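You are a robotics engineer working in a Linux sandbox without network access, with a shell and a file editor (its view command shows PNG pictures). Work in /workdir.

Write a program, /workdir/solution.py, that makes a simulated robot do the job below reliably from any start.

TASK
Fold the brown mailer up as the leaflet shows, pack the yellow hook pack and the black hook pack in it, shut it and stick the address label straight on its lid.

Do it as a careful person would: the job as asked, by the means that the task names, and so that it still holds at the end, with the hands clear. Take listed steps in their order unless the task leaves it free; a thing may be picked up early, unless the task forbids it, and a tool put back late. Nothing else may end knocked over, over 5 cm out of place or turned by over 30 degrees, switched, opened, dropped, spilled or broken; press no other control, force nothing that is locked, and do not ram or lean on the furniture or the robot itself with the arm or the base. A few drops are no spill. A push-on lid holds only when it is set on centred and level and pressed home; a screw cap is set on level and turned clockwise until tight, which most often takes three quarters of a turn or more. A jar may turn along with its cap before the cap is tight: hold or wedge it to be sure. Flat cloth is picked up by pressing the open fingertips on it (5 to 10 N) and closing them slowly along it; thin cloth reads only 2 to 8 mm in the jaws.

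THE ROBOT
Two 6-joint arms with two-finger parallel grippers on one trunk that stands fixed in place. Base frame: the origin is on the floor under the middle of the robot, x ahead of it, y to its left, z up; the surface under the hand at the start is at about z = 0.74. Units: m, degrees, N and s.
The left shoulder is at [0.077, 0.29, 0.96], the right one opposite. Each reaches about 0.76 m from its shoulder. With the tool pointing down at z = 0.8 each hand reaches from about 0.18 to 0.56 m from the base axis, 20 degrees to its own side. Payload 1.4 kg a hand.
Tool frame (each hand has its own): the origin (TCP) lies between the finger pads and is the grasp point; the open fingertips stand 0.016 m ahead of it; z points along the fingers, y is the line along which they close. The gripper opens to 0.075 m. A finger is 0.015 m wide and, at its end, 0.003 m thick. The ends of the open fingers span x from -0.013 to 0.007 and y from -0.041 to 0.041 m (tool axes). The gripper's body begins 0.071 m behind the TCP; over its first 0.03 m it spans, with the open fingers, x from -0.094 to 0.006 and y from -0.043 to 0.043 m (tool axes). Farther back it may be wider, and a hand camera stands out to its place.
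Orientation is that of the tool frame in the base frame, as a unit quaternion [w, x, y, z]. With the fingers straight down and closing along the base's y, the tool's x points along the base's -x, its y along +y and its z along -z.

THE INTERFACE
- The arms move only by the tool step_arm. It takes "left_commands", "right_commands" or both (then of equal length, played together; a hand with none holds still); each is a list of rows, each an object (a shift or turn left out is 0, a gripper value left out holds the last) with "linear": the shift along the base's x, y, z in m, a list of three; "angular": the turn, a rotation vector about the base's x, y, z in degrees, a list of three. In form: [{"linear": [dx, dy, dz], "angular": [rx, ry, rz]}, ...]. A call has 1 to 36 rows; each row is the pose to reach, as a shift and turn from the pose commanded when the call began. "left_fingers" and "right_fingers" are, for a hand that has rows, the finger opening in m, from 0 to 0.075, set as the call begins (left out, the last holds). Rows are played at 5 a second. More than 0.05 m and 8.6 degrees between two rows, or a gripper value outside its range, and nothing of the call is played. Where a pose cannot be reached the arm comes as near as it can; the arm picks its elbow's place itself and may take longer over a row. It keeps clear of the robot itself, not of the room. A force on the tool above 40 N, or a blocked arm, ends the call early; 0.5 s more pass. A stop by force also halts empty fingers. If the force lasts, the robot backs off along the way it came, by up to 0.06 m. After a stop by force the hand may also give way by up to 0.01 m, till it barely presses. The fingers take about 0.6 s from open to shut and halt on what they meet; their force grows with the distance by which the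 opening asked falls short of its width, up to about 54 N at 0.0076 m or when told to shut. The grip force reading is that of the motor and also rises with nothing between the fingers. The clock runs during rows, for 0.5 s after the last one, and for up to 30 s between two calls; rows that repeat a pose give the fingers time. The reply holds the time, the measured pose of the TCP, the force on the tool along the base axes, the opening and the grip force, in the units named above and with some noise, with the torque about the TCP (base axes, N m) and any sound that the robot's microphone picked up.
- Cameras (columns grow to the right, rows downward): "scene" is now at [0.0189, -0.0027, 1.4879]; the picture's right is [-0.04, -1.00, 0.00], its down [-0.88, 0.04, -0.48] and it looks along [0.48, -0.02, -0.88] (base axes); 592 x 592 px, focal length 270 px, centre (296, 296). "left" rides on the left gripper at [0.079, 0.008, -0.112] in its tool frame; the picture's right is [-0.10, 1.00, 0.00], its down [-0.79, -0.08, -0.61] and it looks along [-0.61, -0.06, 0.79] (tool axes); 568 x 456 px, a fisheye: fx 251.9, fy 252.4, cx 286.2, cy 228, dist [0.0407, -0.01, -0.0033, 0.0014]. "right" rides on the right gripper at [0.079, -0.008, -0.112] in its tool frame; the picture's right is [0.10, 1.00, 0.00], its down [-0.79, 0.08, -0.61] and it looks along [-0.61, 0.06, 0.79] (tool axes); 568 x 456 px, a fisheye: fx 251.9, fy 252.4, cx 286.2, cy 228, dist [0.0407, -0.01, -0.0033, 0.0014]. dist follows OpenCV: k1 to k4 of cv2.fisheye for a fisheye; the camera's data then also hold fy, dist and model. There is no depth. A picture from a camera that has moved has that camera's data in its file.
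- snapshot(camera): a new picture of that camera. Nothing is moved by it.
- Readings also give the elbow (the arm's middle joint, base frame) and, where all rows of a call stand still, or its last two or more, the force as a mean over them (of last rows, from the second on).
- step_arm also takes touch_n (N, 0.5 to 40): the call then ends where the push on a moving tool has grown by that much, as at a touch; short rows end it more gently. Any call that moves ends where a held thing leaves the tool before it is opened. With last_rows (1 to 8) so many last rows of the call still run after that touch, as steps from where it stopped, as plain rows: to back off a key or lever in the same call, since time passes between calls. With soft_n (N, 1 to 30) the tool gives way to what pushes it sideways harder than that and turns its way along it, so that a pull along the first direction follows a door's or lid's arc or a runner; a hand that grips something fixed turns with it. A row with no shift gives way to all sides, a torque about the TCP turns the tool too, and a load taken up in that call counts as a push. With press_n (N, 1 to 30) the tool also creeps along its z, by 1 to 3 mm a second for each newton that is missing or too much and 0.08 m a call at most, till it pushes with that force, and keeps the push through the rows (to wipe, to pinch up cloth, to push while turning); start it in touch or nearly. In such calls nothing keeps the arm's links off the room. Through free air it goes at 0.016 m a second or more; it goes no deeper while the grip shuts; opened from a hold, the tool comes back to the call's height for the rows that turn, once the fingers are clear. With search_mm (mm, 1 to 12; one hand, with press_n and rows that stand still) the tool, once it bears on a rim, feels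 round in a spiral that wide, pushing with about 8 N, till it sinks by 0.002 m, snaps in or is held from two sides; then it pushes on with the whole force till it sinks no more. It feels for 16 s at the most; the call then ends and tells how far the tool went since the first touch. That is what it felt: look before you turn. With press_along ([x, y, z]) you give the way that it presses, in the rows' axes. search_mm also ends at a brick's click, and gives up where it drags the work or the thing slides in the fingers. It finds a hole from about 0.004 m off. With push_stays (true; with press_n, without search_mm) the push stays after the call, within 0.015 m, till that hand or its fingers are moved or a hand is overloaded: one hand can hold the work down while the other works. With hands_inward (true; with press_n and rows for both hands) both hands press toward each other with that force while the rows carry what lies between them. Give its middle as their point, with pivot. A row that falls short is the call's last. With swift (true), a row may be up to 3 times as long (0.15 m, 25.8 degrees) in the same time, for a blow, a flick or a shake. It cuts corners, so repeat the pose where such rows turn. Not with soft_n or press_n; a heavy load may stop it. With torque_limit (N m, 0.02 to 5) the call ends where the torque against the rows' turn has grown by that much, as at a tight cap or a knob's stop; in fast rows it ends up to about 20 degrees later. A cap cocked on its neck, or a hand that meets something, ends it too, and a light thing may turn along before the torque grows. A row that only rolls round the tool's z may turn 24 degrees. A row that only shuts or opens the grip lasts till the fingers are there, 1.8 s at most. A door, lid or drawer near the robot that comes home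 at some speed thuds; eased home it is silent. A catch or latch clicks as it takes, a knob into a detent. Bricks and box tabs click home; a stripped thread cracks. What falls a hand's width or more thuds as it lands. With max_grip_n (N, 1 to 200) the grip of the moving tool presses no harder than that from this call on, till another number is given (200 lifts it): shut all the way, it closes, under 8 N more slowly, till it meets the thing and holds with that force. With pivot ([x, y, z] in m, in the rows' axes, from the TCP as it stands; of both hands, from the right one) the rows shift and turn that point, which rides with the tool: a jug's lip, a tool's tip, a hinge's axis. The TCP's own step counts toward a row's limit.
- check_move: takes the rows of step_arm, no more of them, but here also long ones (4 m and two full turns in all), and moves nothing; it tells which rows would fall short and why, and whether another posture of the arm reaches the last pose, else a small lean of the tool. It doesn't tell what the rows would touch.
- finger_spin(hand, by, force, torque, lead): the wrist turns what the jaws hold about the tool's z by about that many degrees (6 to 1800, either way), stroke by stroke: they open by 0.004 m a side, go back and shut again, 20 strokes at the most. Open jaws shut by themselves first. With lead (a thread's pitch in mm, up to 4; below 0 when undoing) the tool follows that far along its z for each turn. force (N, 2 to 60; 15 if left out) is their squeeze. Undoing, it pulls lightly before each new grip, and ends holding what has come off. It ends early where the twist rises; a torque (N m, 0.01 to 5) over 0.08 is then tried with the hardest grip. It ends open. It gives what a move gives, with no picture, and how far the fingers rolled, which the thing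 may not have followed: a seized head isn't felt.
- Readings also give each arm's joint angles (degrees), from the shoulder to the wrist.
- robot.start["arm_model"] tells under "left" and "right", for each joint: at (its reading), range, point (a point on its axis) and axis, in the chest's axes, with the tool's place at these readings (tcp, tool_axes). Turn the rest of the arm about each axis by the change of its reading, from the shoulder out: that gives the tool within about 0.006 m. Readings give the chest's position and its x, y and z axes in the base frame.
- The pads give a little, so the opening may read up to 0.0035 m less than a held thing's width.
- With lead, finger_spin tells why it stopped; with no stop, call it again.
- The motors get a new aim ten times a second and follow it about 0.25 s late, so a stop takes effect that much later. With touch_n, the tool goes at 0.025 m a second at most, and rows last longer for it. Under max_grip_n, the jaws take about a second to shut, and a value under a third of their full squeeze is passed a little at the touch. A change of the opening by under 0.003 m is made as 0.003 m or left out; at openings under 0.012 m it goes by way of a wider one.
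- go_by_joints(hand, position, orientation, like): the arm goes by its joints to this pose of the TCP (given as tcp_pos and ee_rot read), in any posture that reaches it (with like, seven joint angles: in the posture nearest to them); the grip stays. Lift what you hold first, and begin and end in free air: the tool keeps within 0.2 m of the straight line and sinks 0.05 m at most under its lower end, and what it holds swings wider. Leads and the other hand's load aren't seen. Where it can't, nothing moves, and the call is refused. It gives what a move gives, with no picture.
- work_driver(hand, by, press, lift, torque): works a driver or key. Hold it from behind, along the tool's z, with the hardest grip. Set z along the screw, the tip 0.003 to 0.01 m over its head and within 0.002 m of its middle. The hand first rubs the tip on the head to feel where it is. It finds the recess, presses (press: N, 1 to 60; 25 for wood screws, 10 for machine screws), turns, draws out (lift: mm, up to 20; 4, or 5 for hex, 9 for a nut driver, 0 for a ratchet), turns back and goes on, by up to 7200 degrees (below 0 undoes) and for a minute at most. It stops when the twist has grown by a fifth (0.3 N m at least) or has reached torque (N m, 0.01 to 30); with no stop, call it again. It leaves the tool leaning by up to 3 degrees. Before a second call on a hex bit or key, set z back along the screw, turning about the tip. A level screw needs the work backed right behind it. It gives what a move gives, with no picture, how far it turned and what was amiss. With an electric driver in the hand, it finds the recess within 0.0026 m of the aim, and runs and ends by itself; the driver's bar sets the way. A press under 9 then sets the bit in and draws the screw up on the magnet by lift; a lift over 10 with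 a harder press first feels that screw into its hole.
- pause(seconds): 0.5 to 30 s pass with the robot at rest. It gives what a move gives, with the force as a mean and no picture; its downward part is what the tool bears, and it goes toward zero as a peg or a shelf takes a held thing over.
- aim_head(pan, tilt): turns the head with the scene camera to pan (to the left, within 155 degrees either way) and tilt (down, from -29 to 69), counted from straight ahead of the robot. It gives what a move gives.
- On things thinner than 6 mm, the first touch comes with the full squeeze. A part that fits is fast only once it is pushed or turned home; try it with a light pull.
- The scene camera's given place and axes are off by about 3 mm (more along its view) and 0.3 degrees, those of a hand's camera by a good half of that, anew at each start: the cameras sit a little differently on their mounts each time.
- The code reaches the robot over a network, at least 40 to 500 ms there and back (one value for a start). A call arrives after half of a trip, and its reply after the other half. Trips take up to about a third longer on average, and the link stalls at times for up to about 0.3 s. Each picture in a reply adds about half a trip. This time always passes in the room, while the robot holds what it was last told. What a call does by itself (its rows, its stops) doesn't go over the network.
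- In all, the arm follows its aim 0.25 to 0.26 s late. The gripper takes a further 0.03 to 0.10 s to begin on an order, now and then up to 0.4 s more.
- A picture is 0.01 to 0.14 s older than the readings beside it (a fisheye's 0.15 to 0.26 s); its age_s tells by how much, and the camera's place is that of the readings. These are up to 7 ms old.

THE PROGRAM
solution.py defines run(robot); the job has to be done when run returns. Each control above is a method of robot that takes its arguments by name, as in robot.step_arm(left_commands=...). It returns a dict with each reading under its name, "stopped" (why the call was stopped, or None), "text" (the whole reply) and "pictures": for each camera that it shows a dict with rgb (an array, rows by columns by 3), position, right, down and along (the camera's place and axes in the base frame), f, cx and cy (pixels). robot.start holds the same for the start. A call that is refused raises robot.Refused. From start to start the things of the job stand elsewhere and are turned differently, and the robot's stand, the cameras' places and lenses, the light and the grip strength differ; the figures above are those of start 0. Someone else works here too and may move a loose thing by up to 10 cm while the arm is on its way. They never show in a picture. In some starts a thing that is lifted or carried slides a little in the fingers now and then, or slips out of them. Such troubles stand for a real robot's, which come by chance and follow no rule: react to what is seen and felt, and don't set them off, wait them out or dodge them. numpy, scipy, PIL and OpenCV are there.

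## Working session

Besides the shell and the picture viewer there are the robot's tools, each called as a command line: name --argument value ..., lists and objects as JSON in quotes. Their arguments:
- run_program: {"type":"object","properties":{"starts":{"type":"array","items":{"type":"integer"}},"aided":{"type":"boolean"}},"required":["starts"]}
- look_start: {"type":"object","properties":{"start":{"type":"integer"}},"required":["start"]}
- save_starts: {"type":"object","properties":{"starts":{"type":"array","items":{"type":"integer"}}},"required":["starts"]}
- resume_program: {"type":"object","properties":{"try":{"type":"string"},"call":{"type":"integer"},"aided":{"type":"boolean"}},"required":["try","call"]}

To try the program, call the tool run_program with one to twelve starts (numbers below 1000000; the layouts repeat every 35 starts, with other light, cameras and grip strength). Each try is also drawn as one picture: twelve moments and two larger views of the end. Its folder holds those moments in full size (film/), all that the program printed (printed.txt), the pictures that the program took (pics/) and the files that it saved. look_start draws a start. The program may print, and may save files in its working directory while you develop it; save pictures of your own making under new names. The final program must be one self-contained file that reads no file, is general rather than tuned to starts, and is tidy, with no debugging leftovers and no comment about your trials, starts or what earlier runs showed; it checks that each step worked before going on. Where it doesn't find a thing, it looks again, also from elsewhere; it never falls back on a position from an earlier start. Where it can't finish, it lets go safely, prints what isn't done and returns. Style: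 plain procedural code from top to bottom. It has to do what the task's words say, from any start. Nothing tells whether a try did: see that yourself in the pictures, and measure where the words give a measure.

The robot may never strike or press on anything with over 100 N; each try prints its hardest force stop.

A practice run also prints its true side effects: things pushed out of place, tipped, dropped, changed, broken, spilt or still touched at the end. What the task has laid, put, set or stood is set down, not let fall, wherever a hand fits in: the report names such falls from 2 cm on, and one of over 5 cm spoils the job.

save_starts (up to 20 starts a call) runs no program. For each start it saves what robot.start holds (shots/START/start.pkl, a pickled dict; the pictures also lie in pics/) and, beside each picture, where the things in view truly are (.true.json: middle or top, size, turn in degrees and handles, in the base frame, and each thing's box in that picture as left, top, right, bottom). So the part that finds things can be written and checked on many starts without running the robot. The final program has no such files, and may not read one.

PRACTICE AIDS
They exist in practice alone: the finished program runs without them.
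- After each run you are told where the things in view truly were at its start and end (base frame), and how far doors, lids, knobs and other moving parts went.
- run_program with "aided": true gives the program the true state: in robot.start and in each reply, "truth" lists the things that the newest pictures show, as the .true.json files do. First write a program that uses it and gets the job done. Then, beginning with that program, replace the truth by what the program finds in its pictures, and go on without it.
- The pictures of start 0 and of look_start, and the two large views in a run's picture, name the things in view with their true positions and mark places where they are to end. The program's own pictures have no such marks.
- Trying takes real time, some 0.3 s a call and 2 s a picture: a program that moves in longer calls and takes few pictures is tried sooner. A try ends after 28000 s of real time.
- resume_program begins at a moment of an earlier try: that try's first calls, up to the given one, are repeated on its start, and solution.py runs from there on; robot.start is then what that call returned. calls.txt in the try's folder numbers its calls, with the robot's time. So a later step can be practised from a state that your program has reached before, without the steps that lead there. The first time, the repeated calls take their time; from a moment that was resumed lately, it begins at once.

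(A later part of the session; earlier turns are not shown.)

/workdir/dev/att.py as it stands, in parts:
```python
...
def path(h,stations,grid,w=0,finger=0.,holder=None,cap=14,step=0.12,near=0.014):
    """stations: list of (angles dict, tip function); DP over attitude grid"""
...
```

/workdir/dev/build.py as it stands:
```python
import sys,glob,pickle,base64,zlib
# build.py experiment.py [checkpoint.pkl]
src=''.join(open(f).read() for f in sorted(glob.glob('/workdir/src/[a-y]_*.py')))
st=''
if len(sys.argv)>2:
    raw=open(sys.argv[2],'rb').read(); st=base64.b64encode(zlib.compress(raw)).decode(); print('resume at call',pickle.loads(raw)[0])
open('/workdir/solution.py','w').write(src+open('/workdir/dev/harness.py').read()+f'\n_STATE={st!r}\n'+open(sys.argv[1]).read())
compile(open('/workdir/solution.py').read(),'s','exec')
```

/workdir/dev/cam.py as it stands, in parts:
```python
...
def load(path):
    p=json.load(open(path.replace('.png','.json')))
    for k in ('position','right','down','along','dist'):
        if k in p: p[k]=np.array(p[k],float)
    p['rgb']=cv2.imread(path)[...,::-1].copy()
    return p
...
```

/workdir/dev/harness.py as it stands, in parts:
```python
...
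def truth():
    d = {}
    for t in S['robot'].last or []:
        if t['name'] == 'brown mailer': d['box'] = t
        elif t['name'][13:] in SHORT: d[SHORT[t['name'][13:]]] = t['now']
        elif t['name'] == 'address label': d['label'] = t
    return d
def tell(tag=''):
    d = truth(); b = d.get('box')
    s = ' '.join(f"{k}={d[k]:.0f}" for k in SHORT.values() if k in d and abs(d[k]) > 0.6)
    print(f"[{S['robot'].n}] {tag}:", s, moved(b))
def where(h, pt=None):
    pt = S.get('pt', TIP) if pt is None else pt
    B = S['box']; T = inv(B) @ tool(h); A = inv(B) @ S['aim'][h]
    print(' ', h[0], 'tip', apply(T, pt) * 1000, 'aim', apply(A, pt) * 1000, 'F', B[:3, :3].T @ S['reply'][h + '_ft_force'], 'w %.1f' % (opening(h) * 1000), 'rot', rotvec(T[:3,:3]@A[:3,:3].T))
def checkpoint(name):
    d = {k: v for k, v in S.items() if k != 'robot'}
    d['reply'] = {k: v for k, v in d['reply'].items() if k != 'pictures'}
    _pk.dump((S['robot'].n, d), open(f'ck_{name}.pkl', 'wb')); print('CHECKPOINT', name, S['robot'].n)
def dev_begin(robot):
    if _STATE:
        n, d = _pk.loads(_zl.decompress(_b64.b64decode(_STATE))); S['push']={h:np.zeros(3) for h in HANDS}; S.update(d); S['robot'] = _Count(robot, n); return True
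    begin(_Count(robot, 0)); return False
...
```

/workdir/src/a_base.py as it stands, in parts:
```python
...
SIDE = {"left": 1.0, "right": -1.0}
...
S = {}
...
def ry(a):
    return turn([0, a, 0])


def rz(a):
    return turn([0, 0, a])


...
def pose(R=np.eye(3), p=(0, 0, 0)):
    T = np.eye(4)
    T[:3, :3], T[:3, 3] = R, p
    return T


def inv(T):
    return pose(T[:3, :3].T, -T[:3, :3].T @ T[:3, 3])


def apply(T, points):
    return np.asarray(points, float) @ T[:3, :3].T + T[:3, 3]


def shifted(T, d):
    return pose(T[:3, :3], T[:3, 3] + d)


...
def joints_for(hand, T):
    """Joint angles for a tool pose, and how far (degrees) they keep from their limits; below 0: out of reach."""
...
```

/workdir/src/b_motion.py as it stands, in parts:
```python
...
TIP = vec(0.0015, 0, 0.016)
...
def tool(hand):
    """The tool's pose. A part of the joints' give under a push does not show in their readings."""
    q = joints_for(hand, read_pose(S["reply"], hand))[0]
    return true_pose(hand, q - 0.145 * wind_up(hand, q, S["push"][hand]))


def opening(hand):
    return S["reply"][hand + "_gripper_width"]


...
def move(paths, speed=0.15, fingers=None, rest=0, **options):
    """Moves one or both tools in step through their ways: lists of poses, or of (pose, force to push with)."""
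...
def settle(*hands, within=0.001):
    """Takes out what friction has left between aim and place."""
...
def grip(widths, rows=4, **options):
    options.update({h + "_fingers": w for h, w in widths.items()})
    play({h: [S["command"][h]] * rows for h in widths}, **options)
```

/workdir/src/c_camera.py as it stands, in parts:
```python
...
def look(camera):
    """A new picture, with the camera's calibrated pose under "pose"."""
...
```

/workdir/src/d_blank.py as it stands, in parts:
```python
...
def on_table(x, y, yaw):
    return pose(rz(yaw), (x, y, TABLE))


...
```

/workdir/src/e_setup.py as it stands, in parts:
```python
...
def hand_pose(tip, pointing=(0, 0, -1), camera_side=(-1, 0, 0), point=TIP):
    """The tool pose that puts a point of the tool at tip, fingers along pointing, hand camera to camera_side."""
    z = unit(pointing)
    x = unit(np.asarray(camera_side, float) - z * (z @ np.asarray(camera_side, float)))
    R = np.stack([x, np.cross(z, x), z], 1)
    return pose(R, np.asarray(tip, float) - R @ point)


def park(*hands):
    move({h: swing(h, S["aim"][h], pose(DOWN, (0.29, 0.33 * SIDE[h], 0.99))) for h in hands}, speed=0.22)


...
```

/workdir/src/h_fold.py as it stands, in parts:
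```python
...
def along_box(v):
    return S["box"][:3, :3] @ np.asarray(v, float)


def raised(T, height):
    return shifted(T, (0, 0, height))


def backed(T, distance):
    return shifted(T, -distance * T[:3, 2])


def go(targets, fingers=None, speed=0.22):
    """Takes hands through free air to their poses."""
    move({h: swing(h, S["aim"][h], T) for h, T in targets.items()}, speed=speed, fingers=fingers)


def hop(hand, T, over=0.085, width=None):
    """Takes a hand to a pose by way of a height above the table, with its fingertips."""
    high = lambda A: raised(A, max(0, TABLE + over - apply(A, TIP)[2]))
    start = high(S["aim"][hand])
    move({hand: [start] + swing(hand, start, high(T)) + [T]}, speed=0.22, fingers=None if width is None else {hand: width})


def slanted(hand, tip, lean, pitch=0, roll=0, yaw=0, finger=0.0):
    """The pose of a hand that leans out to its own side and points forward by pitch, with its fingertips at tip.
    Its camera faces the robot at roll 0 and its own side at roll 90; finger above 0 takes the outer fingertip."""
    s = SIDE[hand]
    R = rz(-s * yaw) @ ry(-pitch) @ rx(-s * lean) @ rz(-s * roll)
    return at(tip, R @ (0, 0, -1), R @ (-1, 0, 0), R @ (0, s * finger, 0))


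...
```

View /workdir/dev/m.png

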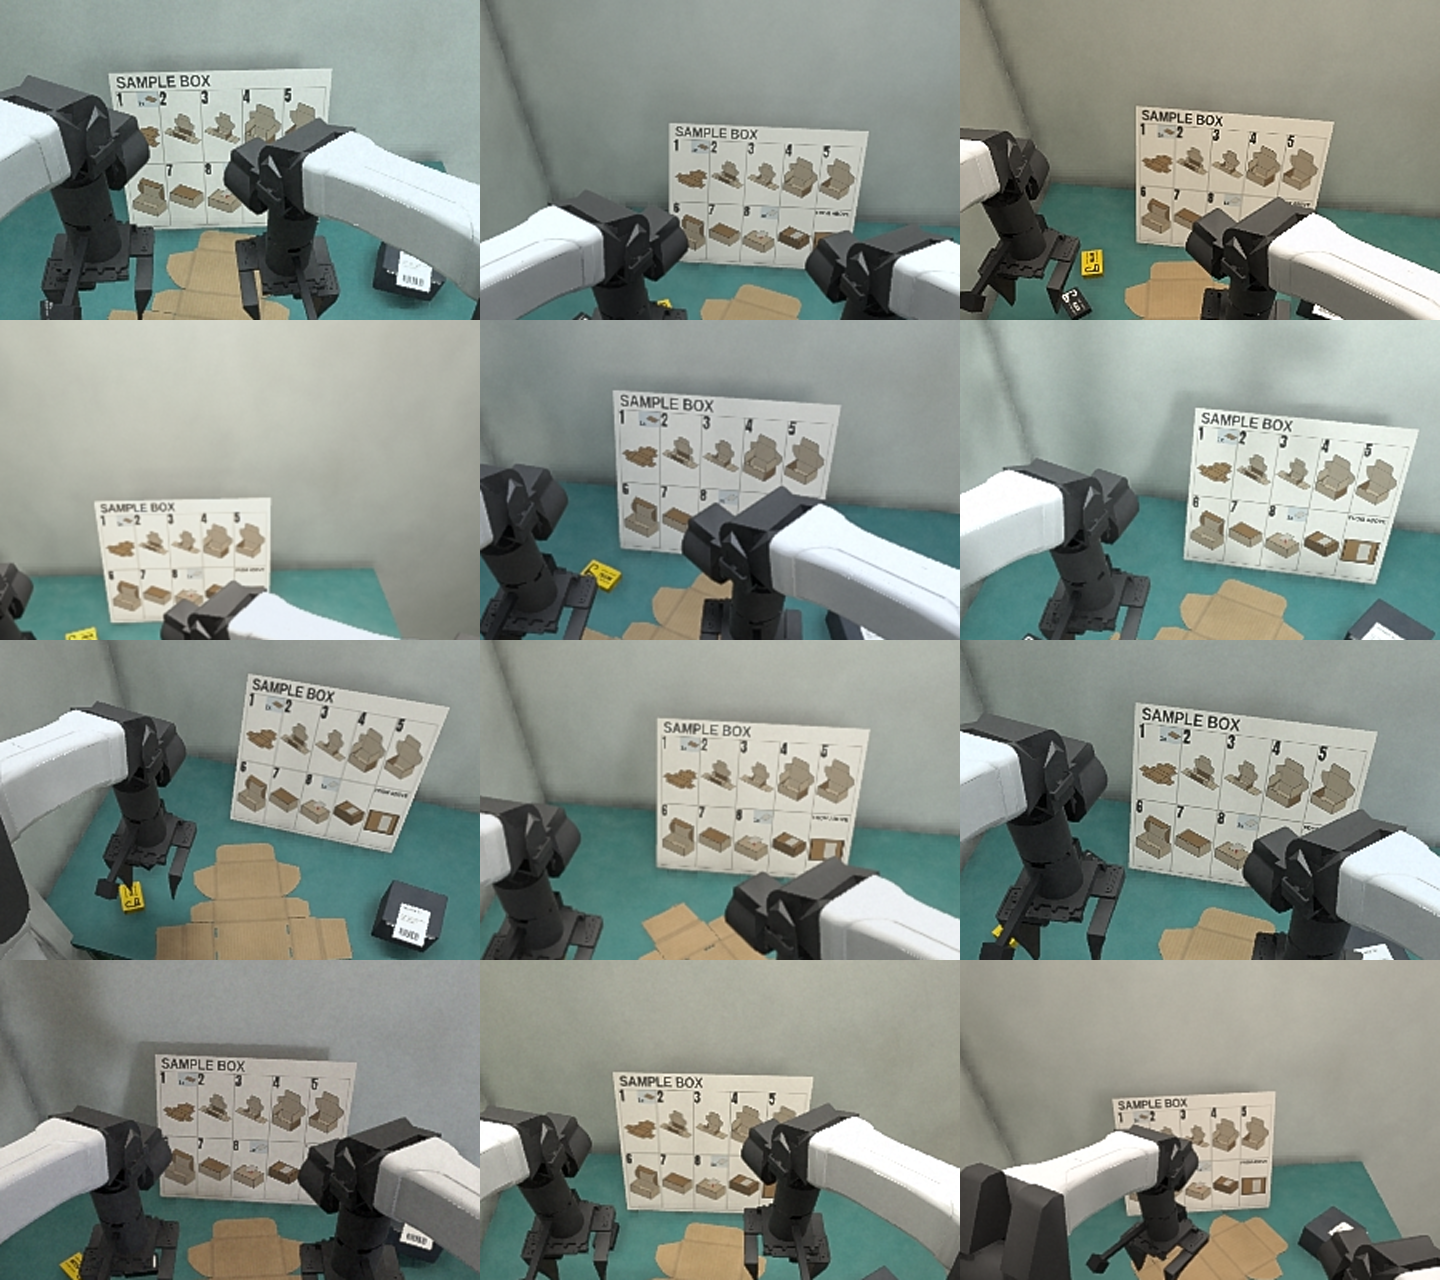

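resume_program --try "058_start0" --call 262 --aided true

```text
start 0: the program ran to its end; ended at 573 s after 11 calls; force stops 0; side effects: none; picture: runs/059_start0/film.png
truly, at the start (base frame, m): brown mailer middle [0.391, 0.018, 0.741], turned -100.0 degrees; hook pack middle [0.32, 0.259, 0.749], turned -74.0 degrees; brown mailer inside top [0.395, 0.017, 0.743], turned -100.0 degrees; hook pack middle [0.467, 0.33, 0.749], turned 12.0 degrees; address label middle [0.5, -0.372, 0.815], turned -109.0 degrees; brown mailer right front ear middle [0.287, -0.075, 0.741], turned to -0.0 degrees (shut 90.0, open 0.0); brown mailer right outer wall middle [0.37, -0.099, 0.741], turned to -0.0 degrees (shut 90.0, open 0.0); brown mailer right wall top middle [0.364, -0.133, 0.741], turned to 0.0 degrees (shut 90.0, open 0.0); brown mailer right inner wall middle [0.358, -0.165, 0.741], turned to 0.0 degrees (shut 90.0, open 0.0); brown mailer front wall middle [0.306, 0.033, 0.741], turned to 0.0 degrees (shut 90.0, open 0.0); brown mailer right back ear middle [0.456, -0.106, 0.741], turned to 0.0 degrees (shut 90.0, open 0.0); brown mailer left front ear middle [0.327, 0.141, 0.741], turned to -0.0 degrees (shut 90.0, open 0.0); brown mailer back wall middle [0.477, 0.002, 0.741], turned to -0.0 degrees (shut 90.0, open 0.0); brown mailer left outer wall middle [0.413, 0.135, 0.741], turned to -0.0 degrees (shut 90.0, open 0.0); brown mailer left wall top middle [0.419, 0.168, 0.741], turned to 0.0 degrees (shut 90.0, open 0.0); brown mailer left inner wall middle [0.425, 0.201, 0.741], turned to 0.0 degrees (shut 90.0, open 0.0)
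truly, at the end (base frame, m): address label middle [0.5, -0.372, 0.815], turned -109.0 degrees; leaflet middle [0.781, -0.015, 0.873], turned -90.0 degrees; brown mailer lid middle [0.353, 0.013, 0.8], turned to 91.2 degrees (shut 90.0, open 0.0); brown mailer left wall top middle [0.37, 0.097, 0.803], turned to 89.2 degrees (shut 90.0, open 0.0); brown mailer right wall top middle [0.335, -0.07, 0.802], turned to 92.8 degrees (shut 90.0, open 0.0); brown mailer left inner wall middle [0.37, 0.093, 0.773], turned to 90.2 degrees (shut 90.0, open 0.0); brown mailer right lid wing middle [0.338, -0.06, 0.778], turned to 96.1 degrees (shut 90.0, open 0.0); brown mailer right outer wall middle [0.335, -0.073, 0.772], turned to 89.6 degrees (shut 90.0, open 0.0); label feeder middle [0.538, -0.385, 0.777], turned -109.0 degrees; brown mailer tuck flap middle [0.3, 0.025, 0.771], turned to 88.4 degrees (shut 90.0, open 0.0); brown mailer front wall middle [0.297, 0.025, 0.772], turned to 89.2 degrees (shut 90.0, open 0.0)
truly, parts that move: brown mailer right front ear turns from 90 (shut) to 0 (open) degrees: -0 at the start, -0 to -0 on the way, -0 at the end; brown mailer right outer wall turns from 90 (shut) to 0 (open) degrees: -0 at the start, -0 to 89.6 on the way, 89.6 at the end; brown mailer right wall top turns from 90 (shut) to 0 (open) degrees: 0 at the start, 0 to 92.9 on the way, 92.8 at the end; brown mailer right inner wall turns from 90 (shut) to 0 (open) degrees: 0 at the start, 0 to 86.5 on the way, 86.5 at the end; brown mailer front wall turns from 90 (shut) to 0 (open) degrees: 0 at the start, 0 to 89.5 on the way, 89.2 at the end; brown mailer right back ear turns from 90 (shut) to 0 (open) degrees: 0 at the start, 0 to 0 on the way, 0 at the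 end; brown mailer left front ear turns from 90 (shut) to 0 (open) degrees: -0 at the start, -0 to -0 on the way, -0 at the end; brown mailer back wall turns from 90 (shut) to 0 (open) degrees: -0 at the start, -0 to 91.3 on the way, 91.2 at the end
(array([ -5.9,   6.2, 126.3,  12.7,  96.2,  14.1]), np.float64(48.675449438262376))
(array([  1.3,  24.2, 167.2, -81.1, 108.1,  10.1]), np.float64(6.911734642112293))
(array([ 19.4,  27.2, 124.8,  10.3, 146.3,  72.4]), np.float64(31.653951201461894))
(array([ 37.5,  30.8,  95.4, -16.9, 113.4,   9.9]), np.float64(64.63536093566876))
(array([ 36.6,  48.7,  81.6, -26.5, 113.4,   7.5]), np.float64(55.81765833177812))
```

```bash
cd /workdir; ls runs/059_start0/pics; python3 - <<'E'
import cv2,numpy as np,glob
fs=sorted(glob.glob('runs/059_start0/pics/*right.png'))[-3:]
ims=[(255*(cv2.imread(f)[::-1,::-1][130:440,130:440]/255.)**0.7).astype(np.uint8) for f in fs]
cv2.imwrite('dev/m.png',cv2.resize(np.hstack(ims),None,fx=1.65,fy=1.65,interpolation=cv2.INTER_CUBIC))
E
```

```text
320_scene.json
320_scene.png
322_right.json
322_right.png
324_right.json
324_right.png
326_right.json
326_right.png
329_left.json
329_left.png
331_left.json
331_left.png
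```

View /workdir/dev/m.png

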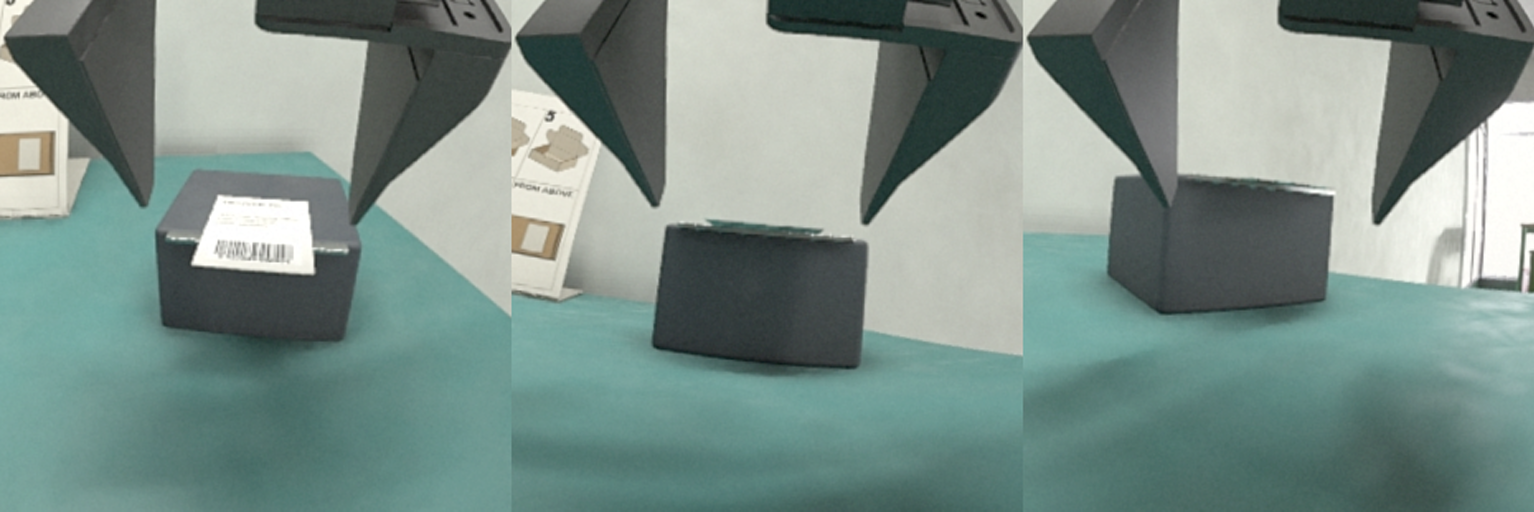

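```bash
cd /workdir; cat > src/l_label.py <<'E'


# ---------------------------------------------------------------- the label
# The label's frame: origin in its middle, x along it toward the end that lies on the feeder.

def on_label(hand, label, tilt, yaw, depth=0.011):
    """The pose of jaws that hold the label's free end by its faces, pointing down by tilt."""
    R = ry(tilt) @ rz(yaw)
    return label @ hand_pose((depth - 0.0425, 0, 0), R @ (1, 0, 0), R @ (0, SIDE[hand], 0))
E
cat > /tmp/a.py <<'E'
import sys,json; sys.path.insert(0,'/workdir/dev'); from att import *
h='right'
for bx in (0.35,0.39,0.43):
  G=on_table(bx,0,0)@pose(p=(0,-0.02,0.07))
  print('put',bx,[(t,y,round(joints_for(h,on_label(h,G,t,y))[1])) for t in (20,30,40) for y in (0,20,40,60)])
for s in range(35):
    for c in ['scene','right','left']:
        for t in json.load(open(f'/workdir/shots/{s}/pics/000_{c}.true.json'))['things']:
            if t['name']=='address label': l=t
    L=pose(rz(l['yaw']+90),l['centre'])
    print(s,l['centre'][:2],l['yaw']+90,' | '.join(' '.join('%3.0f'%min(joints_for(h,backed(on_label(h,L,t,y),b))[1] for b in (0,0.03)) for y in (-20,0,20,40)) for t in (15,25,35)))
E
python3 /tmp/a.py
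```

```text
put 0.35 [(20, 0, 23), (20, 20, 16), (20, 40, -16), (20, 60, -36), (30, 0, 32), (30, 20, 27), (30, 40, 5), (30, 60, -21), (40, 0, 42), (40, 20, 30), (40, 40, 15), (40, 60, -4)]
put 0.39 [(20, 0, 27), (20, 20, 15), (20, 40, -11), (20, 60, -25), (30, 0, 35), (30, 20, 30), (30, 40, 9), (30, 60, -10), (40, 0, 44), (40, 20, 34), (40, 40, 21), (40, 60, 6)]
put 0.43 [(20, 0, 31), (20, 20, 16), (20, 40, -5), (20, 60, -15), (30, 0, 39), (30, 20, 35), (30, 40, 14), (30, 60, -1), (40, 0, 47), (40, 20, 39), (40, 40, 28), (40, 60, 14)]
0 [0.5, -0.372] -19.0  15  -9 -24 -15 |  35  18   7  12 |  41  24  16  21
1 [0.652, -0.274] -25.0  21  36  18   9 |  27  47  38  26 |  35  53  48  44
2 [0.52, -0.214] -16.0  17  18  -7 -21 |  24  37  18   2 |  33  43  26  19
3 [0.433, -0.264] 21.0 -47 -55 -13 -46 | -13 -12  -4 -61 |   3   1  -7 -49
4 [0.713, 0.163] 67.0  11 -14 -49 -153 |   1 -23 -64 -167 | -21 -39 -86 -185
5 [0.47, -0.232] 15.0 -15 -34 -23  -2 |  13   2   7 -10 |  19  10  14 -12
6 [0.449, -0.262] -22.0  13  10 -27 -53 |  22  23   5 -24 |  31  28   9   1
7 [0.555, -0.267] -21.0  19  19  -2 -13 |  26  42  21   9 |  34  47  32  26
8 [0.528, -0.227] -33.0  12  21  12 -13 |  21  29  34   7 |  31  39  38  23
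9 [0.483, -0.344] 10.0 -27 -28  -1 -50 |   2   7   2 -45 |  14  12  -2 -39
10 [0.479, -0.384] 22.0 -31  -1 -43 -21 |  -3  -3 -42 -41 |   9  -8 -38 -55
11 [0.568, -0.244] 18.0  -0  -3   9  -3 |  22  22  13 -11 |  28  22  10 -14
12 [0.459, -0.292] -25.0  13   8 -27 -49 |  22  23   5 -20 |  31  28  10   3
13 [0.488, -0.229] -6.0  24  -4 -26 -26 |  30  20   5   2 |  36  25  14  15
14 [0.42, -0.266] 22.0 -57 -63 -12 -61 | -21 -18 -10 -55 |   0  -2 -11 -56
15 [0.644, 0.094] 66.0  20  15   1 -85 |  15   8  -9 -89 |  10   2 -14 -101
16 [0.53, -0.203] -30.0  12  22  13 -12 |  21  30  35   8 |  31  39  39  24
17 [0.451, -0.24] 10.0 -12 -40 -39  -4 |  14  -2   1  -2 |  19   7   7  -4
18 [0.568, -0.334] -3.0  10  -2  -2  13 |  33  23  24  13 |  39  32  24  10
19 [0.5, -0.232] -1.0  15  -9 -24 -15 |  35  18   7  12 |  41  23  16  20
20 [0.532, -0.386] -8.0   3 -10  -8  11 |  27  17  20   8 |  36  26  21   4
21 [0.483, -0.331] 30.0 -31  -0 -49 -18 |  -3  -5 -45 -38 |   8  -9 -41 -53
22 [0.493, -0.192] 25.0 -15 -22  -5 -14 |  12   9  11 -21 |  22  17   8 -21
23 [0.526, -0.177] 34.0 -12  -7   9 -45 |  12  16   1 -42 |  22  13  -3 -38
24 [0.526, -0.129] -35.0 -46  14  29   4 | -33  24  36  21 | -29  34  45  35
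25 [0.462, -0.335] 5.0 -26 -41 -18 -26 |   5  -3   8 -29 |  13   7   7 -27
26 [0.538, -0.2] -28.0  12  24  11 -11 |  21  31  34   9 |  31  40  40  26
27 [0.719, 0.129] 79.0  14 -29 -100 -272 |   6 -39 -117 -263 | -16 -55 -134 -264
28 [0.423, -0.358] -4.0 -27 -61 -46 -20 |   5 -18  -3 -24 |  10  -0   3 -22
29 [0.484, -0.265] 2.0   1 -23 -29  -8 |  23   9   5  12 |  29  15  12   9
30 [0.657, -0.324] -18.0  33  25  14  13 |  37  41  34  31 |  42  45  39  34
31 [0.501, -0.338] 4.0 -13 -24  -9  -7 |  14   8  14 -15 |  22  16  11 -16
32 [0.448, -0.272] -33.0  12  19  -9 -47 |  21  28  12 -21 |  31  38  16   2
33 [0.334, -0.346] 34.0 -81 -53  -6  -1 | -92 -58 -26 -10 | -31 -59 -42 -25
34 [0.527, -0.223] -39.0   2  17  21  -8 |  14  26  41  11 |  16  36  44  26
```

```bash
cd /workdir; cat > dev/x19.py <<'E'
def lab(tag):
    l=truth().get('label')
    if l and not globals().get('DRY'):
        T=inv(tool('right')); print(tag,l['centre'],l['yaw']+90,l['tilt'],l['foot_top_z'],'F',S['reply']['right_ft_force'],'w',opening('right'),'in hand',apply(T,l['centre']+S['_off'])*1000)
def run(robot):
    dev_begin(robot); robot=S['robot']
    hand='right'
    L=shifted(pose(rz(-19),(0.5,-0.372,0.815)),S['_off'])
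    T=on_label(hand,L,25,-5)
    hop(hand,backed(T,0.04),width=0.024,over=0.14); look(hand)
    move({hand:T},speed=0.06); settle(hand); where(hand,TIP); lab('at'); look(hand)
    grip({hand:0}); lab('shut'); look(hand)
    for d in ((-0.005,0,0.01),(-0.01,0,0.025),(-0.02,0,0.05),(-0.04,0,0.08)):
        move({hand:shifted(T,L[:3,:3]@d)},speed=0.04); lab(d)
    look(hand); checkpoint('l')
    G=S['box']@pose(p=(0,-0.02,0.065))
    for tilt in (25,40):
        hop(hand,on_label(hand,raised(G,0.06),tilt,-5),over=0.16); lab(tilt); look(hand)
    go({'left':slanted('left',(0.0,0.13,0.13),50,0,90)},{'left':0.075}); look('left'); lab('seen')
    checkpoint('m')
E
python3 dev/build.py dev/x19.py runs/058_start0/ck_k.pkl; python3 dev/dry.py
```

```text
resume at call 262
dry ok
```

resume_program --try "058_start0" --call 262 --aided true

```text
start 0: the program ran to its end; ended at 581 s after 19 calls; force stops 0; side effects: sample label is still touched; picture: runs/060_start0/film.png
truly, at the start (base frame, m): brown mailer middle [0.391, 0.018, 0.741], turned -100.0 degrees; hook pack middle [0.32, 0.259, 0.749], turned -74.0 degrees; brown mailer inside top [0.395, 0.017, 0.743], turned -100.0 degrees; hook pack middle [0.467, 0.33, 0.749], turned 12.0 degrees; address label middle [0.5, -0.372, 0.815], turned -109.0 degrees; brown mailer right front ear middle [0.287, -0.075, 0.741], turned to -0.0 degrees (shut 90.0, open 0.0); brown mailer right outer wall middle [0.37, -0.099, 0.741], turned to -0.0 degrees (shut 90.0, open 0.0); brown mailer right wall top middle [0.364, -0.133, 0.741], turned to 0.0 degrees (shut 90.0, open 0.0); brown mailer right inner wall middle [0.358, -0.165, 0.741], turned to 0.0 degrees (shut 90.0, open 0.0); brown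 mailer front wall middle [0.306, 0.033, 0.741], turned to 0.0 degrees (shut 90.0, open 0.0); brown mailer right back ear middle [0.456, -0.106, 0.741], turned to 0.0 degrees (shut 90.0, open 0.0); brown mailer left front ear middle [0.327, 0.141, 0.741], turned to -0.0 degrees (shut 90.0, open 0.0); brown mailer back wall middle [0.477, 0.002, 0.741], turned to -0.0 degrees (shut 90.0, open 0.0); brown mailer left outer wall middle [0.413, 0.135, 0.741], turned to -0.0 degrees (shut 90.0, open 0.0); brown mailer left wall top middle [0.419, 0.168, 0.741], turned to 0.0 degrees (shut 90.0, open 0.0); brown mailer left inner wall middle [0.425, 0.201, 0.741], turned to 0.0 degrees (shut 90.0, open 0.0)
truly, at the end (base frame, m): brown mailer middle [0.353, 0.013, 0.741], turned -102.0 degrees; address label middle [0.339, -0.002, 0.832], turned -101.0 degrees; brown mailer lid middle [0.353, 0.013, 0.8], turned to 91.2 degrees (shut 90.0, open 0.0); brown mailer front wall middle [0.297, 0.025, 0.772], turned to 89.2 degrees (shut 90.0, open 0.0); brown mailer tuck flap middle [0.3, 0.025, 0.771], turned to 88.4 degrees (shut 90.0, open 0.0); brown mailer left wall top middle [0.37, 0.097, 0.803], turned to 89.2 degrees (shut 90.0, open 0.0); brown mailer right wall top middle [0.335, -0.07, 0.802], turned to 92.8 degrees (shut 90.0, open 0.0); brown mailer right lid wing middle [0.338, -0.06, 0.778], turned to 96.1 degrees (shut 90.0, open 0.0); brown mailer left outer wall middle [0.371, 0.1, 0.772], turned to 89.5 degrees (shut 90.0, open 0.0); brown mailer right inner wall middle [0.336, -0.066, 0.772], turned to 86.5 degrees (shut 90.0, open 0.0); brown mailer right outer wall middle [0.335, -0.073, 0.772], turned to 89.6 degrees (shut 90.0, open 0.0); brown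 mailer back wall middle [0.408, 0.002, 0.772], turned to 91.2 degrees (shut 90.0, open 0.0); leaflet middle [0.781, -0.015, 0.873], turned -90.0 degrees; door lever middle [0.089, 0.464, 1.021], turned to -0.0 degrees (shut 0.0, open 40.0)
truly, parts that move: brown mailer right front ear turns from 90 (shut) to 0 (open) degrees: -0 at the start, -0 to 89.5 on the way, 89.5 at the end; brown mailer right outer wall turns from 90 (shut) to 0 (open) degrees: -0 at the start, -0 to 89.6 on the way, 89.6 at the end; brown mailer right wall top turns from 90 (shut) to 0 (open) degrees: 0 at the start, 0 to 92.8 on the way, 92.8 at the end; brown mailer right inner wall turns from 90 (shut) to 0 (open) degrees: 0 at the start, 0 to 86.5 on the way, 86.5 at the end; brown mailer front wall turns from 90 (shut) to 0 (open) degrees: 0 at the start, 0 to 89.2 on the way, 89.2 at the end; brown mailer right back ear turns from 90 (shut) to 0 (open) degrees: 0 at the start, 0 to 0 on the way, 0 at the end; brown mailer left front ear turns from 90 (shut) to 0 (open) degrees: -0 at the start, -0 to -0 on the way, -0 at the end; brown mailer back wall turns from 90 (shut) to 0 (open) degrees: -0 at the start, -0 to 91.2 on the way, 91.2 at the end
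  r tip [ 187.8 -341.8   69.5] aim [ 192.6 -342.2   75. ] F [ 0.6  0.7 -2.9] w 23.8 rot [-1.   1.1 -0.4]
at [0.5, -0.372, 0.815] -19.0 0 [0.814, 0.816] F [0.7, 0.6, -2.9] w 0.0238 in hand [ -1.4 -20.9  46. ]
shut [0.501, -0.372, 0.821] -18.0 0 [0.815, 0.826] F [-3.2, 1.6, 3.4] w 0.0003 in hand [ -2.3 -13.6  48.5]
(-0.005, 0, 0.01) [0.495, -0.373, 0.821] -19.0 0 [0.815, 0.827] F [1.5, -0.8, -2.7] w 0.0003 in hand [ -0.  -13.4  49.9]
(-0.01, 0, 0.025) [0.488, -0.37, 0.827] -18.0 16 [0.815, 0.84] F [3.3, -0.5, -5.4] w 0.0003 in hand [-1.2 -7.1 52. ]
(-0.02, 0, 0.05) [0.475, -0.366, 0.843] -18.0 31 [0.822, 0.864] F [1.4, -0.3, -2.0] w 0.0003 in hand [-1.2  2.2 52. ]
(-0.04, 0, 0.08) [0.455, -0.36, 0.872] -18.0 31 [0.851, 0.893] F [2.6, -1.4, -2.3] w 0.0003 in hand [-0.7  2.8 51.5]
CHECKPOINT l 275
25 [0.345, -0.008, 0.837] -12.0 34 [0.814, 0.859] F [-0.6, -1.9, 1.9] w 0.0003 in hand [-2.2  6.3 55.9]
40 [0.339, -0.002, 0.832] -11.0 44 [0.803, 0.861] F [-2.2, -3.3, 1.2] w 0.0003 in hand [-3.2  3.8 54.8]
seen [0.339, -0.002, 0.832] -11.0 43 [0.803, 0.861] F [-1.3, -0.6, 0.3] w 0.0003 in hand [-3.3  3.8 54.6]
CHECKPOINT m 281
```

```bash
cd /workdir; python3 dev/show.py 060 hand
```

```text
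7
```

View /workdir/dev/m.png

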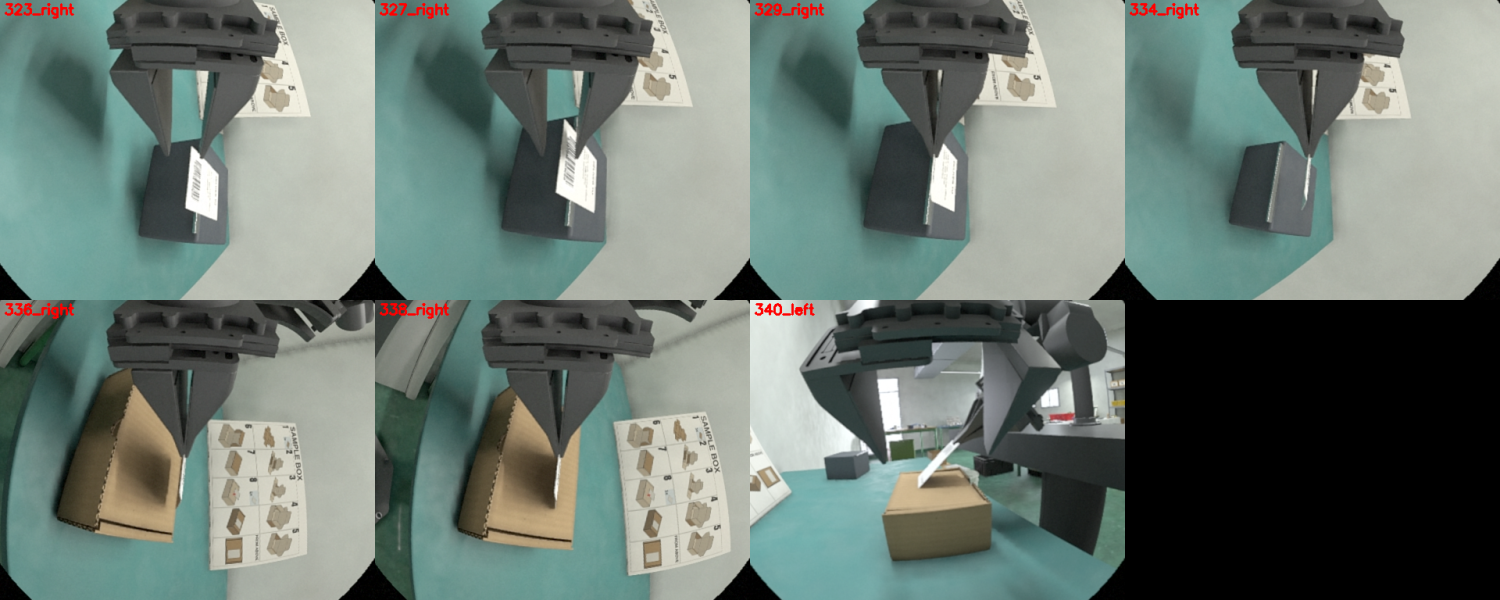

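```bash
cd /workdir; cat > dev/x20.py <<'E'
def lab(tag):
    l=truth().get('label')
    if l and not globals().get('DRY'):
        print(tag,apply(inv(S['box']),l['centre']+S['_off'])*1000,l['yaw']+90,l['tilt'],l['foot_top_z'],'F',S['reply']['right_ft_force'],S['reply']['left_ft_force'])
def run(robot):
    dev_begin(robot); robot=S['robot']
    hand,helper='right','left'; s=SIDE[hand]
    G=S['box']@pose(p=(0,-0.02,0.063)); free=0.08
    def laid(a,lift=0):
        return on_label(hand,G@pose(p=(free*(1-np.cos(np.radians(a))),0,free*np.sin(np.radians(a))+lift)),25,-5,0.005)
    hop(hand,laid(31,0.012),over=0.16); settle(hand); lab('over')
    move({hand:[laid(31),laid(24),laid(16),laid(8)]},speed=0.03); lab('down'); where(hand,TIP)
    dab=lambda u:slanted(helper,(u,-0.02,0.063),20,0,0)
    hop(helper,raised(dab(0.028),0.015),width=0.03,over=0.13)
    for u in (0.032,0.012):
        move({helper:[raised(dab(u),0.008),dab(u),(dab(u),(0,0,-5))]},speed=0.06,rest=2); lab(u); where(helper)
        if u>0.02: move({helper:[dab(u),raised(dab(u),0.008)]},speed=0.06)
    look(hand)
    move({hand:raised(laid(8),0.003)},fingers={hand:0.012},rest=2); lab('open'); look(hand)
    move({hand:shifted(raised(laid(8),0.003),along_box((-0.03,0,0.0)))},speed=0.03); lab('out'); look(hand)
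    move({hand:shifted(raised(laid(8),0.003),along_box((-0.03,s*0.08,0.04)))})
    move({helper:[dab(u),raised(dab(u),0.02)]},speed=0.06); lab('free'); look(helper); checkpoint('n')
    for u in (0,-0.012,-0.024,-0.036):
        move({helper:[raised(dab(u),0.008),dab(u),(dab(u),(0,0,-5)),(dab(u),(0,0,-6)),dab(u),raised(dab(u),0.008)]},speed=0.06); lab(u)
    move({helper:raised(dab(0),0.04)}); look(helper); tell()
    park('right'); go({'left':slanted('left',(0.0,0.13,0.13),50,0,90)},{'left':0.075}); look('left'); lab('seen'); print(truth().get('label'))
E
python3 dev/build.py dev/x20.py runs/060_start0/ck_l.pkl; python3 dev/dry.py
```

```text
resume at call 275
dry okrun:944 move({hand:[laid(31),laid(24),laid(16),l -> plate 1
run:946>hop:561 move({hand: [start] + swing(hand, start, -> plate 1
run:948 move({helper:[raised(dab(u),0.008),dab(u -> plate 1
run:949 if u>0.02: move({helper:[dab(u),raised(d -> plate 1
run:948 move({helper:[raised(dab(u),0.008),dab(u -> plate 1; hands 2
run:951 move({hand:raised(laid(8),0.003)},finger -> aims 13; hands 2
run:952 move({hand:shifted(raised(laid(8),0.003) -> plate -8; hands 7
run:953 move({hand:shifted(raised(laid(8),0.003) -> plate -4; arms 13
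run:956 move({helper:[raised(dab(u),0.008),dab(u -> arms 10
```

```bash
cd /workdir; sed -i 's/+lift)),25,-5,0.005)/+lift)),25+max(0,24-a)*0.6,-5,0.005)/; s/dab=lambda u:slanted(helper,(u,-0.02,0.063),20,0,0)/dab=lambda u:slanted(helper,(u,-0.02,0.065),22,0,90)/; s/width=0.03,over=0.13/width=0,over=0.13/; s/(-0.03,0,0.0)/(-0.02,0,0.008)/; s/(-0.03,s\*0.08,0.04)/(-0.02,s*0.14,0.06)/' dev/x20.py; python3 dev/build.py dev/x20.py runs/060_start0/ck_l.pkl; python3 dev/dry.py
```

```text
resume at call 275
dry okrun:956 move({helper:[raised(dab(u),0.008),dab(u -> arms 15
run:957 move({helper:raised(dab(0),0.04)}); look -> arms 14
run:958>park:457 move({h: swing(h, S["aim"][h], pose(DOWN -> arms 11
```

resume_program --try "060_start0" --call 275 --aided true

```text
start 0: the program ran to its end; ended at 612 s after 25 calls; force stops 0; side effects: none; picture: runs/061_start0/film.png
truly, at the start (base frame, m): brown mailer middle [0.391, 0.018, 0.741], turned -100.0 degrees; hook pack middle [0.32, 0.259, 0.749], turned -74.0 degrees; brown mailer inside top [0.395, 0.017, 0.743], turned -100.0 degrees; hook pack middle [0.467, 0.33, 0.749], turned 12.0 degrees; address label middle [0.5, -0.372, 0.815], turned -109.0 degrees; brown mailer right front ear middle [0.287, -0.075, 0.741], turned to -0.0 degrees (shut 90.0, open 0.0); brown mailer right outer wall middle [0.37, -0.099, 0.741], turned to -0.0 degrees (shut 90.0, open 0.0); brown mailer right wall top middle [0.364, -0.133, 0.741], turned to 0.0 degrees (shut 90.0, open 0.0); brown mailer right inner wall middle [0.358, -0.165, 0.741], turned to 0.0 degrees (shut 90.0, open 0.0); brown mailer front wall middle [0.306, 0.033, 0.741], turned to 0.0 degrees (shut 90.0, open 0.0); brown mailer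 right back ear middle [0.456, -0.106, 0.741], turned to 0.0 degrees (shut 90.0, open 0.0); brown mailer left front ear middle [0.327, 0.141, 0.741], turned to -0.0 degrees (shut 90.0, open 0.0); brown mailer back wall middle [0.477, 0.002, 0.741], turned to -0.0 degrees (shut 90.0, open 0.0); brown mailer left outer wall middle [0.413, 0.135, 0.741], turned to -0.0 degrees (shut 90.0, open 0.0); brown mailer left wall top middle [0.419, 0.168, 0.741], turned to 0.0 degrees (shut 90.0, open 0.0); brown mailer left inner wall middle [0.425, 0.201, 0.741], turned to 0.0 degrees (shut 90.0, open 0.0)
truly, at the end (base frame, m): address label middle [0.345, -0.007, 0.802], turned -101.0 degrees; brown mailer left wall top middle [0.365, 0.098, 0.803], turned to 89.2 degrees (shut 90.0, open 0.0); brown mailer left outer wall middle [0.365, 0.101, 0.772], turned to 89.5 degrees (shut 90.0, open 0.0); brown mailer left inner wall middle [0.364, 0.094, 0.773], turned to 90.2 degrees (shut 90.0, open 0.0); brown mailer lid middle [0.348, 0.014, 0.8], turned to 91.3 degrees (shut 90.0, open 0.0); brown mailer back wall middle [0.402, 0.003, 0.772], turned to 91.1 degrees (shut 90.0, open 0.0); brown mailer tuck flap middle [0.295, 0.025, 0.771], turned to 88.2 degrees (shut 90.0, open 0.0); brown mailer front wall middle [0.292, 0.026, 0.772], turned to 89.3 degrees (shut 90.0, open 0.0); brown mailer right lid wing middle [0.333, -0.059, 0.778], turned to 96.1 degrees (shut 90.0, open 0.0); brown mailer right wall top middle [0.33, -0.069, 0.802], turned to 92.8 degrees (shut 90.0, open 0.0); brown mailer right inner wall middle [0.331, -0.066, 0.772], turned to 86.5 degrees (shut 90.0, open 0.0); brown mailer right outer wall middle [0.33, -0.073, 0.772], turned to 89.6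 degrees (shut 90.0, open 0.0); label feeder middle [0.538, -0.385, 0.777], turned -109.0 degrees; leaflet middle [0.781, -0.015, 0.873], turned -90.0 degrees
truly, parts that move: brown mailer right front ear turns from 90 (shut) to 0 (open) degrees: -0 at the start, -0 to -0 on the way, -0 at the end; brown mailer right outer wall turns from 90 (shut) to 0 (open) degrees: -0 at the start, -0 to 89.6 on the way, 89.6 at the end; brown mailer right wall top turns from 90 (shut) to 0 (open) degrees: 0 at the start, 0 to 92.8 on the way, 92.8 at the end; brown mailer right inner wall turns from 90 (shut) to 0 (open) degrees: 0 at the start, 0 to 86.5 on the way, 86.5 at the end; brown mailer front wall turns from 90 (shut) to 0 (open) degrees: 0 at the start, 0 to 89.3 on the way, 89.3 at the end; brown mailer right back ear turns from 90 (shut) to 0 (open) degrees: 0 at the start, 0 to 0 on the way, 0 at the end; brown mailer left front ear turns from 90 (shut) to 0 (open) degrees: -0 at the start, -0 to -0 on the way, -0 at the end; brown mailer back wall turns from 90 (shut) to 0 (open) degrees: -0 at the start, -0 to 91.2 on the way, 91.1 at the end
over [  3.8 -22.7  90. ] -12.0 32 [0.809, 0.851] F [0.1, -2.1, 0.1] [-0.1, -0.5, -0.7]
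down [ -1.7 -20.8  69. ] -11.0 3 [0.801, 0.817] F [-0.3, 0.4, 1.8] [-1.5, -0.1, 0.5]
  r tip [-38.7 -20.8  77.4] aim [-36.7 -20.   74.1] F [-0.4  0.3  1.8] w 0.3 rot [-1.  -0.7 -0.3]
0.032 [ -1.7 -20.8  69. ] -11.0 2 [0.801, 0.817] F [-1.6, 1.7, 0.3] [-1.1, -0.2, 7.5]
  l tip [ 31.3 -21.7  66.1] aim [ 32. -20.  65.] F [-1.  -0.4  7.5] w 0.0 rot [-0.3 -0.1 -0.3]
0.012 [ -1.7 -20.8  69. ] -11.0 2 [0.801, 0.817] F [-0.4, 2.5, 0.7] [1.2, 0.2, 9.0]
  l tip [  8.1 -19.9  65.1] aim [ 12. -20.  65.] F [1.1 0.4 9. ] w 0.0 rot [0.1 0.7 0.1]
open [ -3.7 -21.2  65. ] -11.0 2 [0.801, 0.809] F [-0.2, 1.8, -0.5] [0.0, 0.1, 8.7]
out [ -3.7 -21.2  63. ] -11.0 2 [0.801, 0.804] F [0.3, -1.6, 0.2] [0.8, -0.9, 9.8]
free [ -3.7 -21.2  63. ] -11.0 2 [0.801, 0.804] F [-0.2, 3.1, -0.1] [0.9, 0.1, -3.0]
CHECKPOINT n 291
0 [ -3.7 -21.2  63. ] -11.0 2 [0.801, 0.804] F [-0.4, 3.4, -1.3] [-0.1, -0.1, -1.9]
-0.012 [ -3.7 -21.2  63. ] -11.0 2 [0.801, 0.804] F [-0.4, 2.7, -0.7] [-0.1, 1.1, -3.1]
-0.024 [ -3.7 -21.2  62. ] -11.0 2 [0.8, 0.804] F [-0.9, 2.8, -0.5] [2.2, -2.9, -3.0]
-0.036 [ -3.7 -21.2  62. ] -11.0 2 [0.8, 0.804] F [-0.2, 2.4, -1.1] [2.7, -1.9, -3.0]
[297] : F=89 B=91 Lid=91 T=88 lo=90 lt=89 li=90 ro=90 rt=93 ri=86 lw=96 rw=96 | box [0.348, 0.014, 0.741] -12.0 t0
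seen [ -3.7 -21.2  62. ] -11.0 2 [0.8, 0.804] F [-2.5, 0.9, -1.7] [-2.6, -1.3, 0.9]
{'name': 'address label', 'centre': [0.345, -0.007, 0.802], 'size': [0.06, 0.085, 0.0], 'yaw': -101.0, 'tilt': 2, 'foot_top_z': [0.8, 0.804]}
```

```bash
cd /workdir; python3 dev/show.py 061 hand
```

```text
7
```

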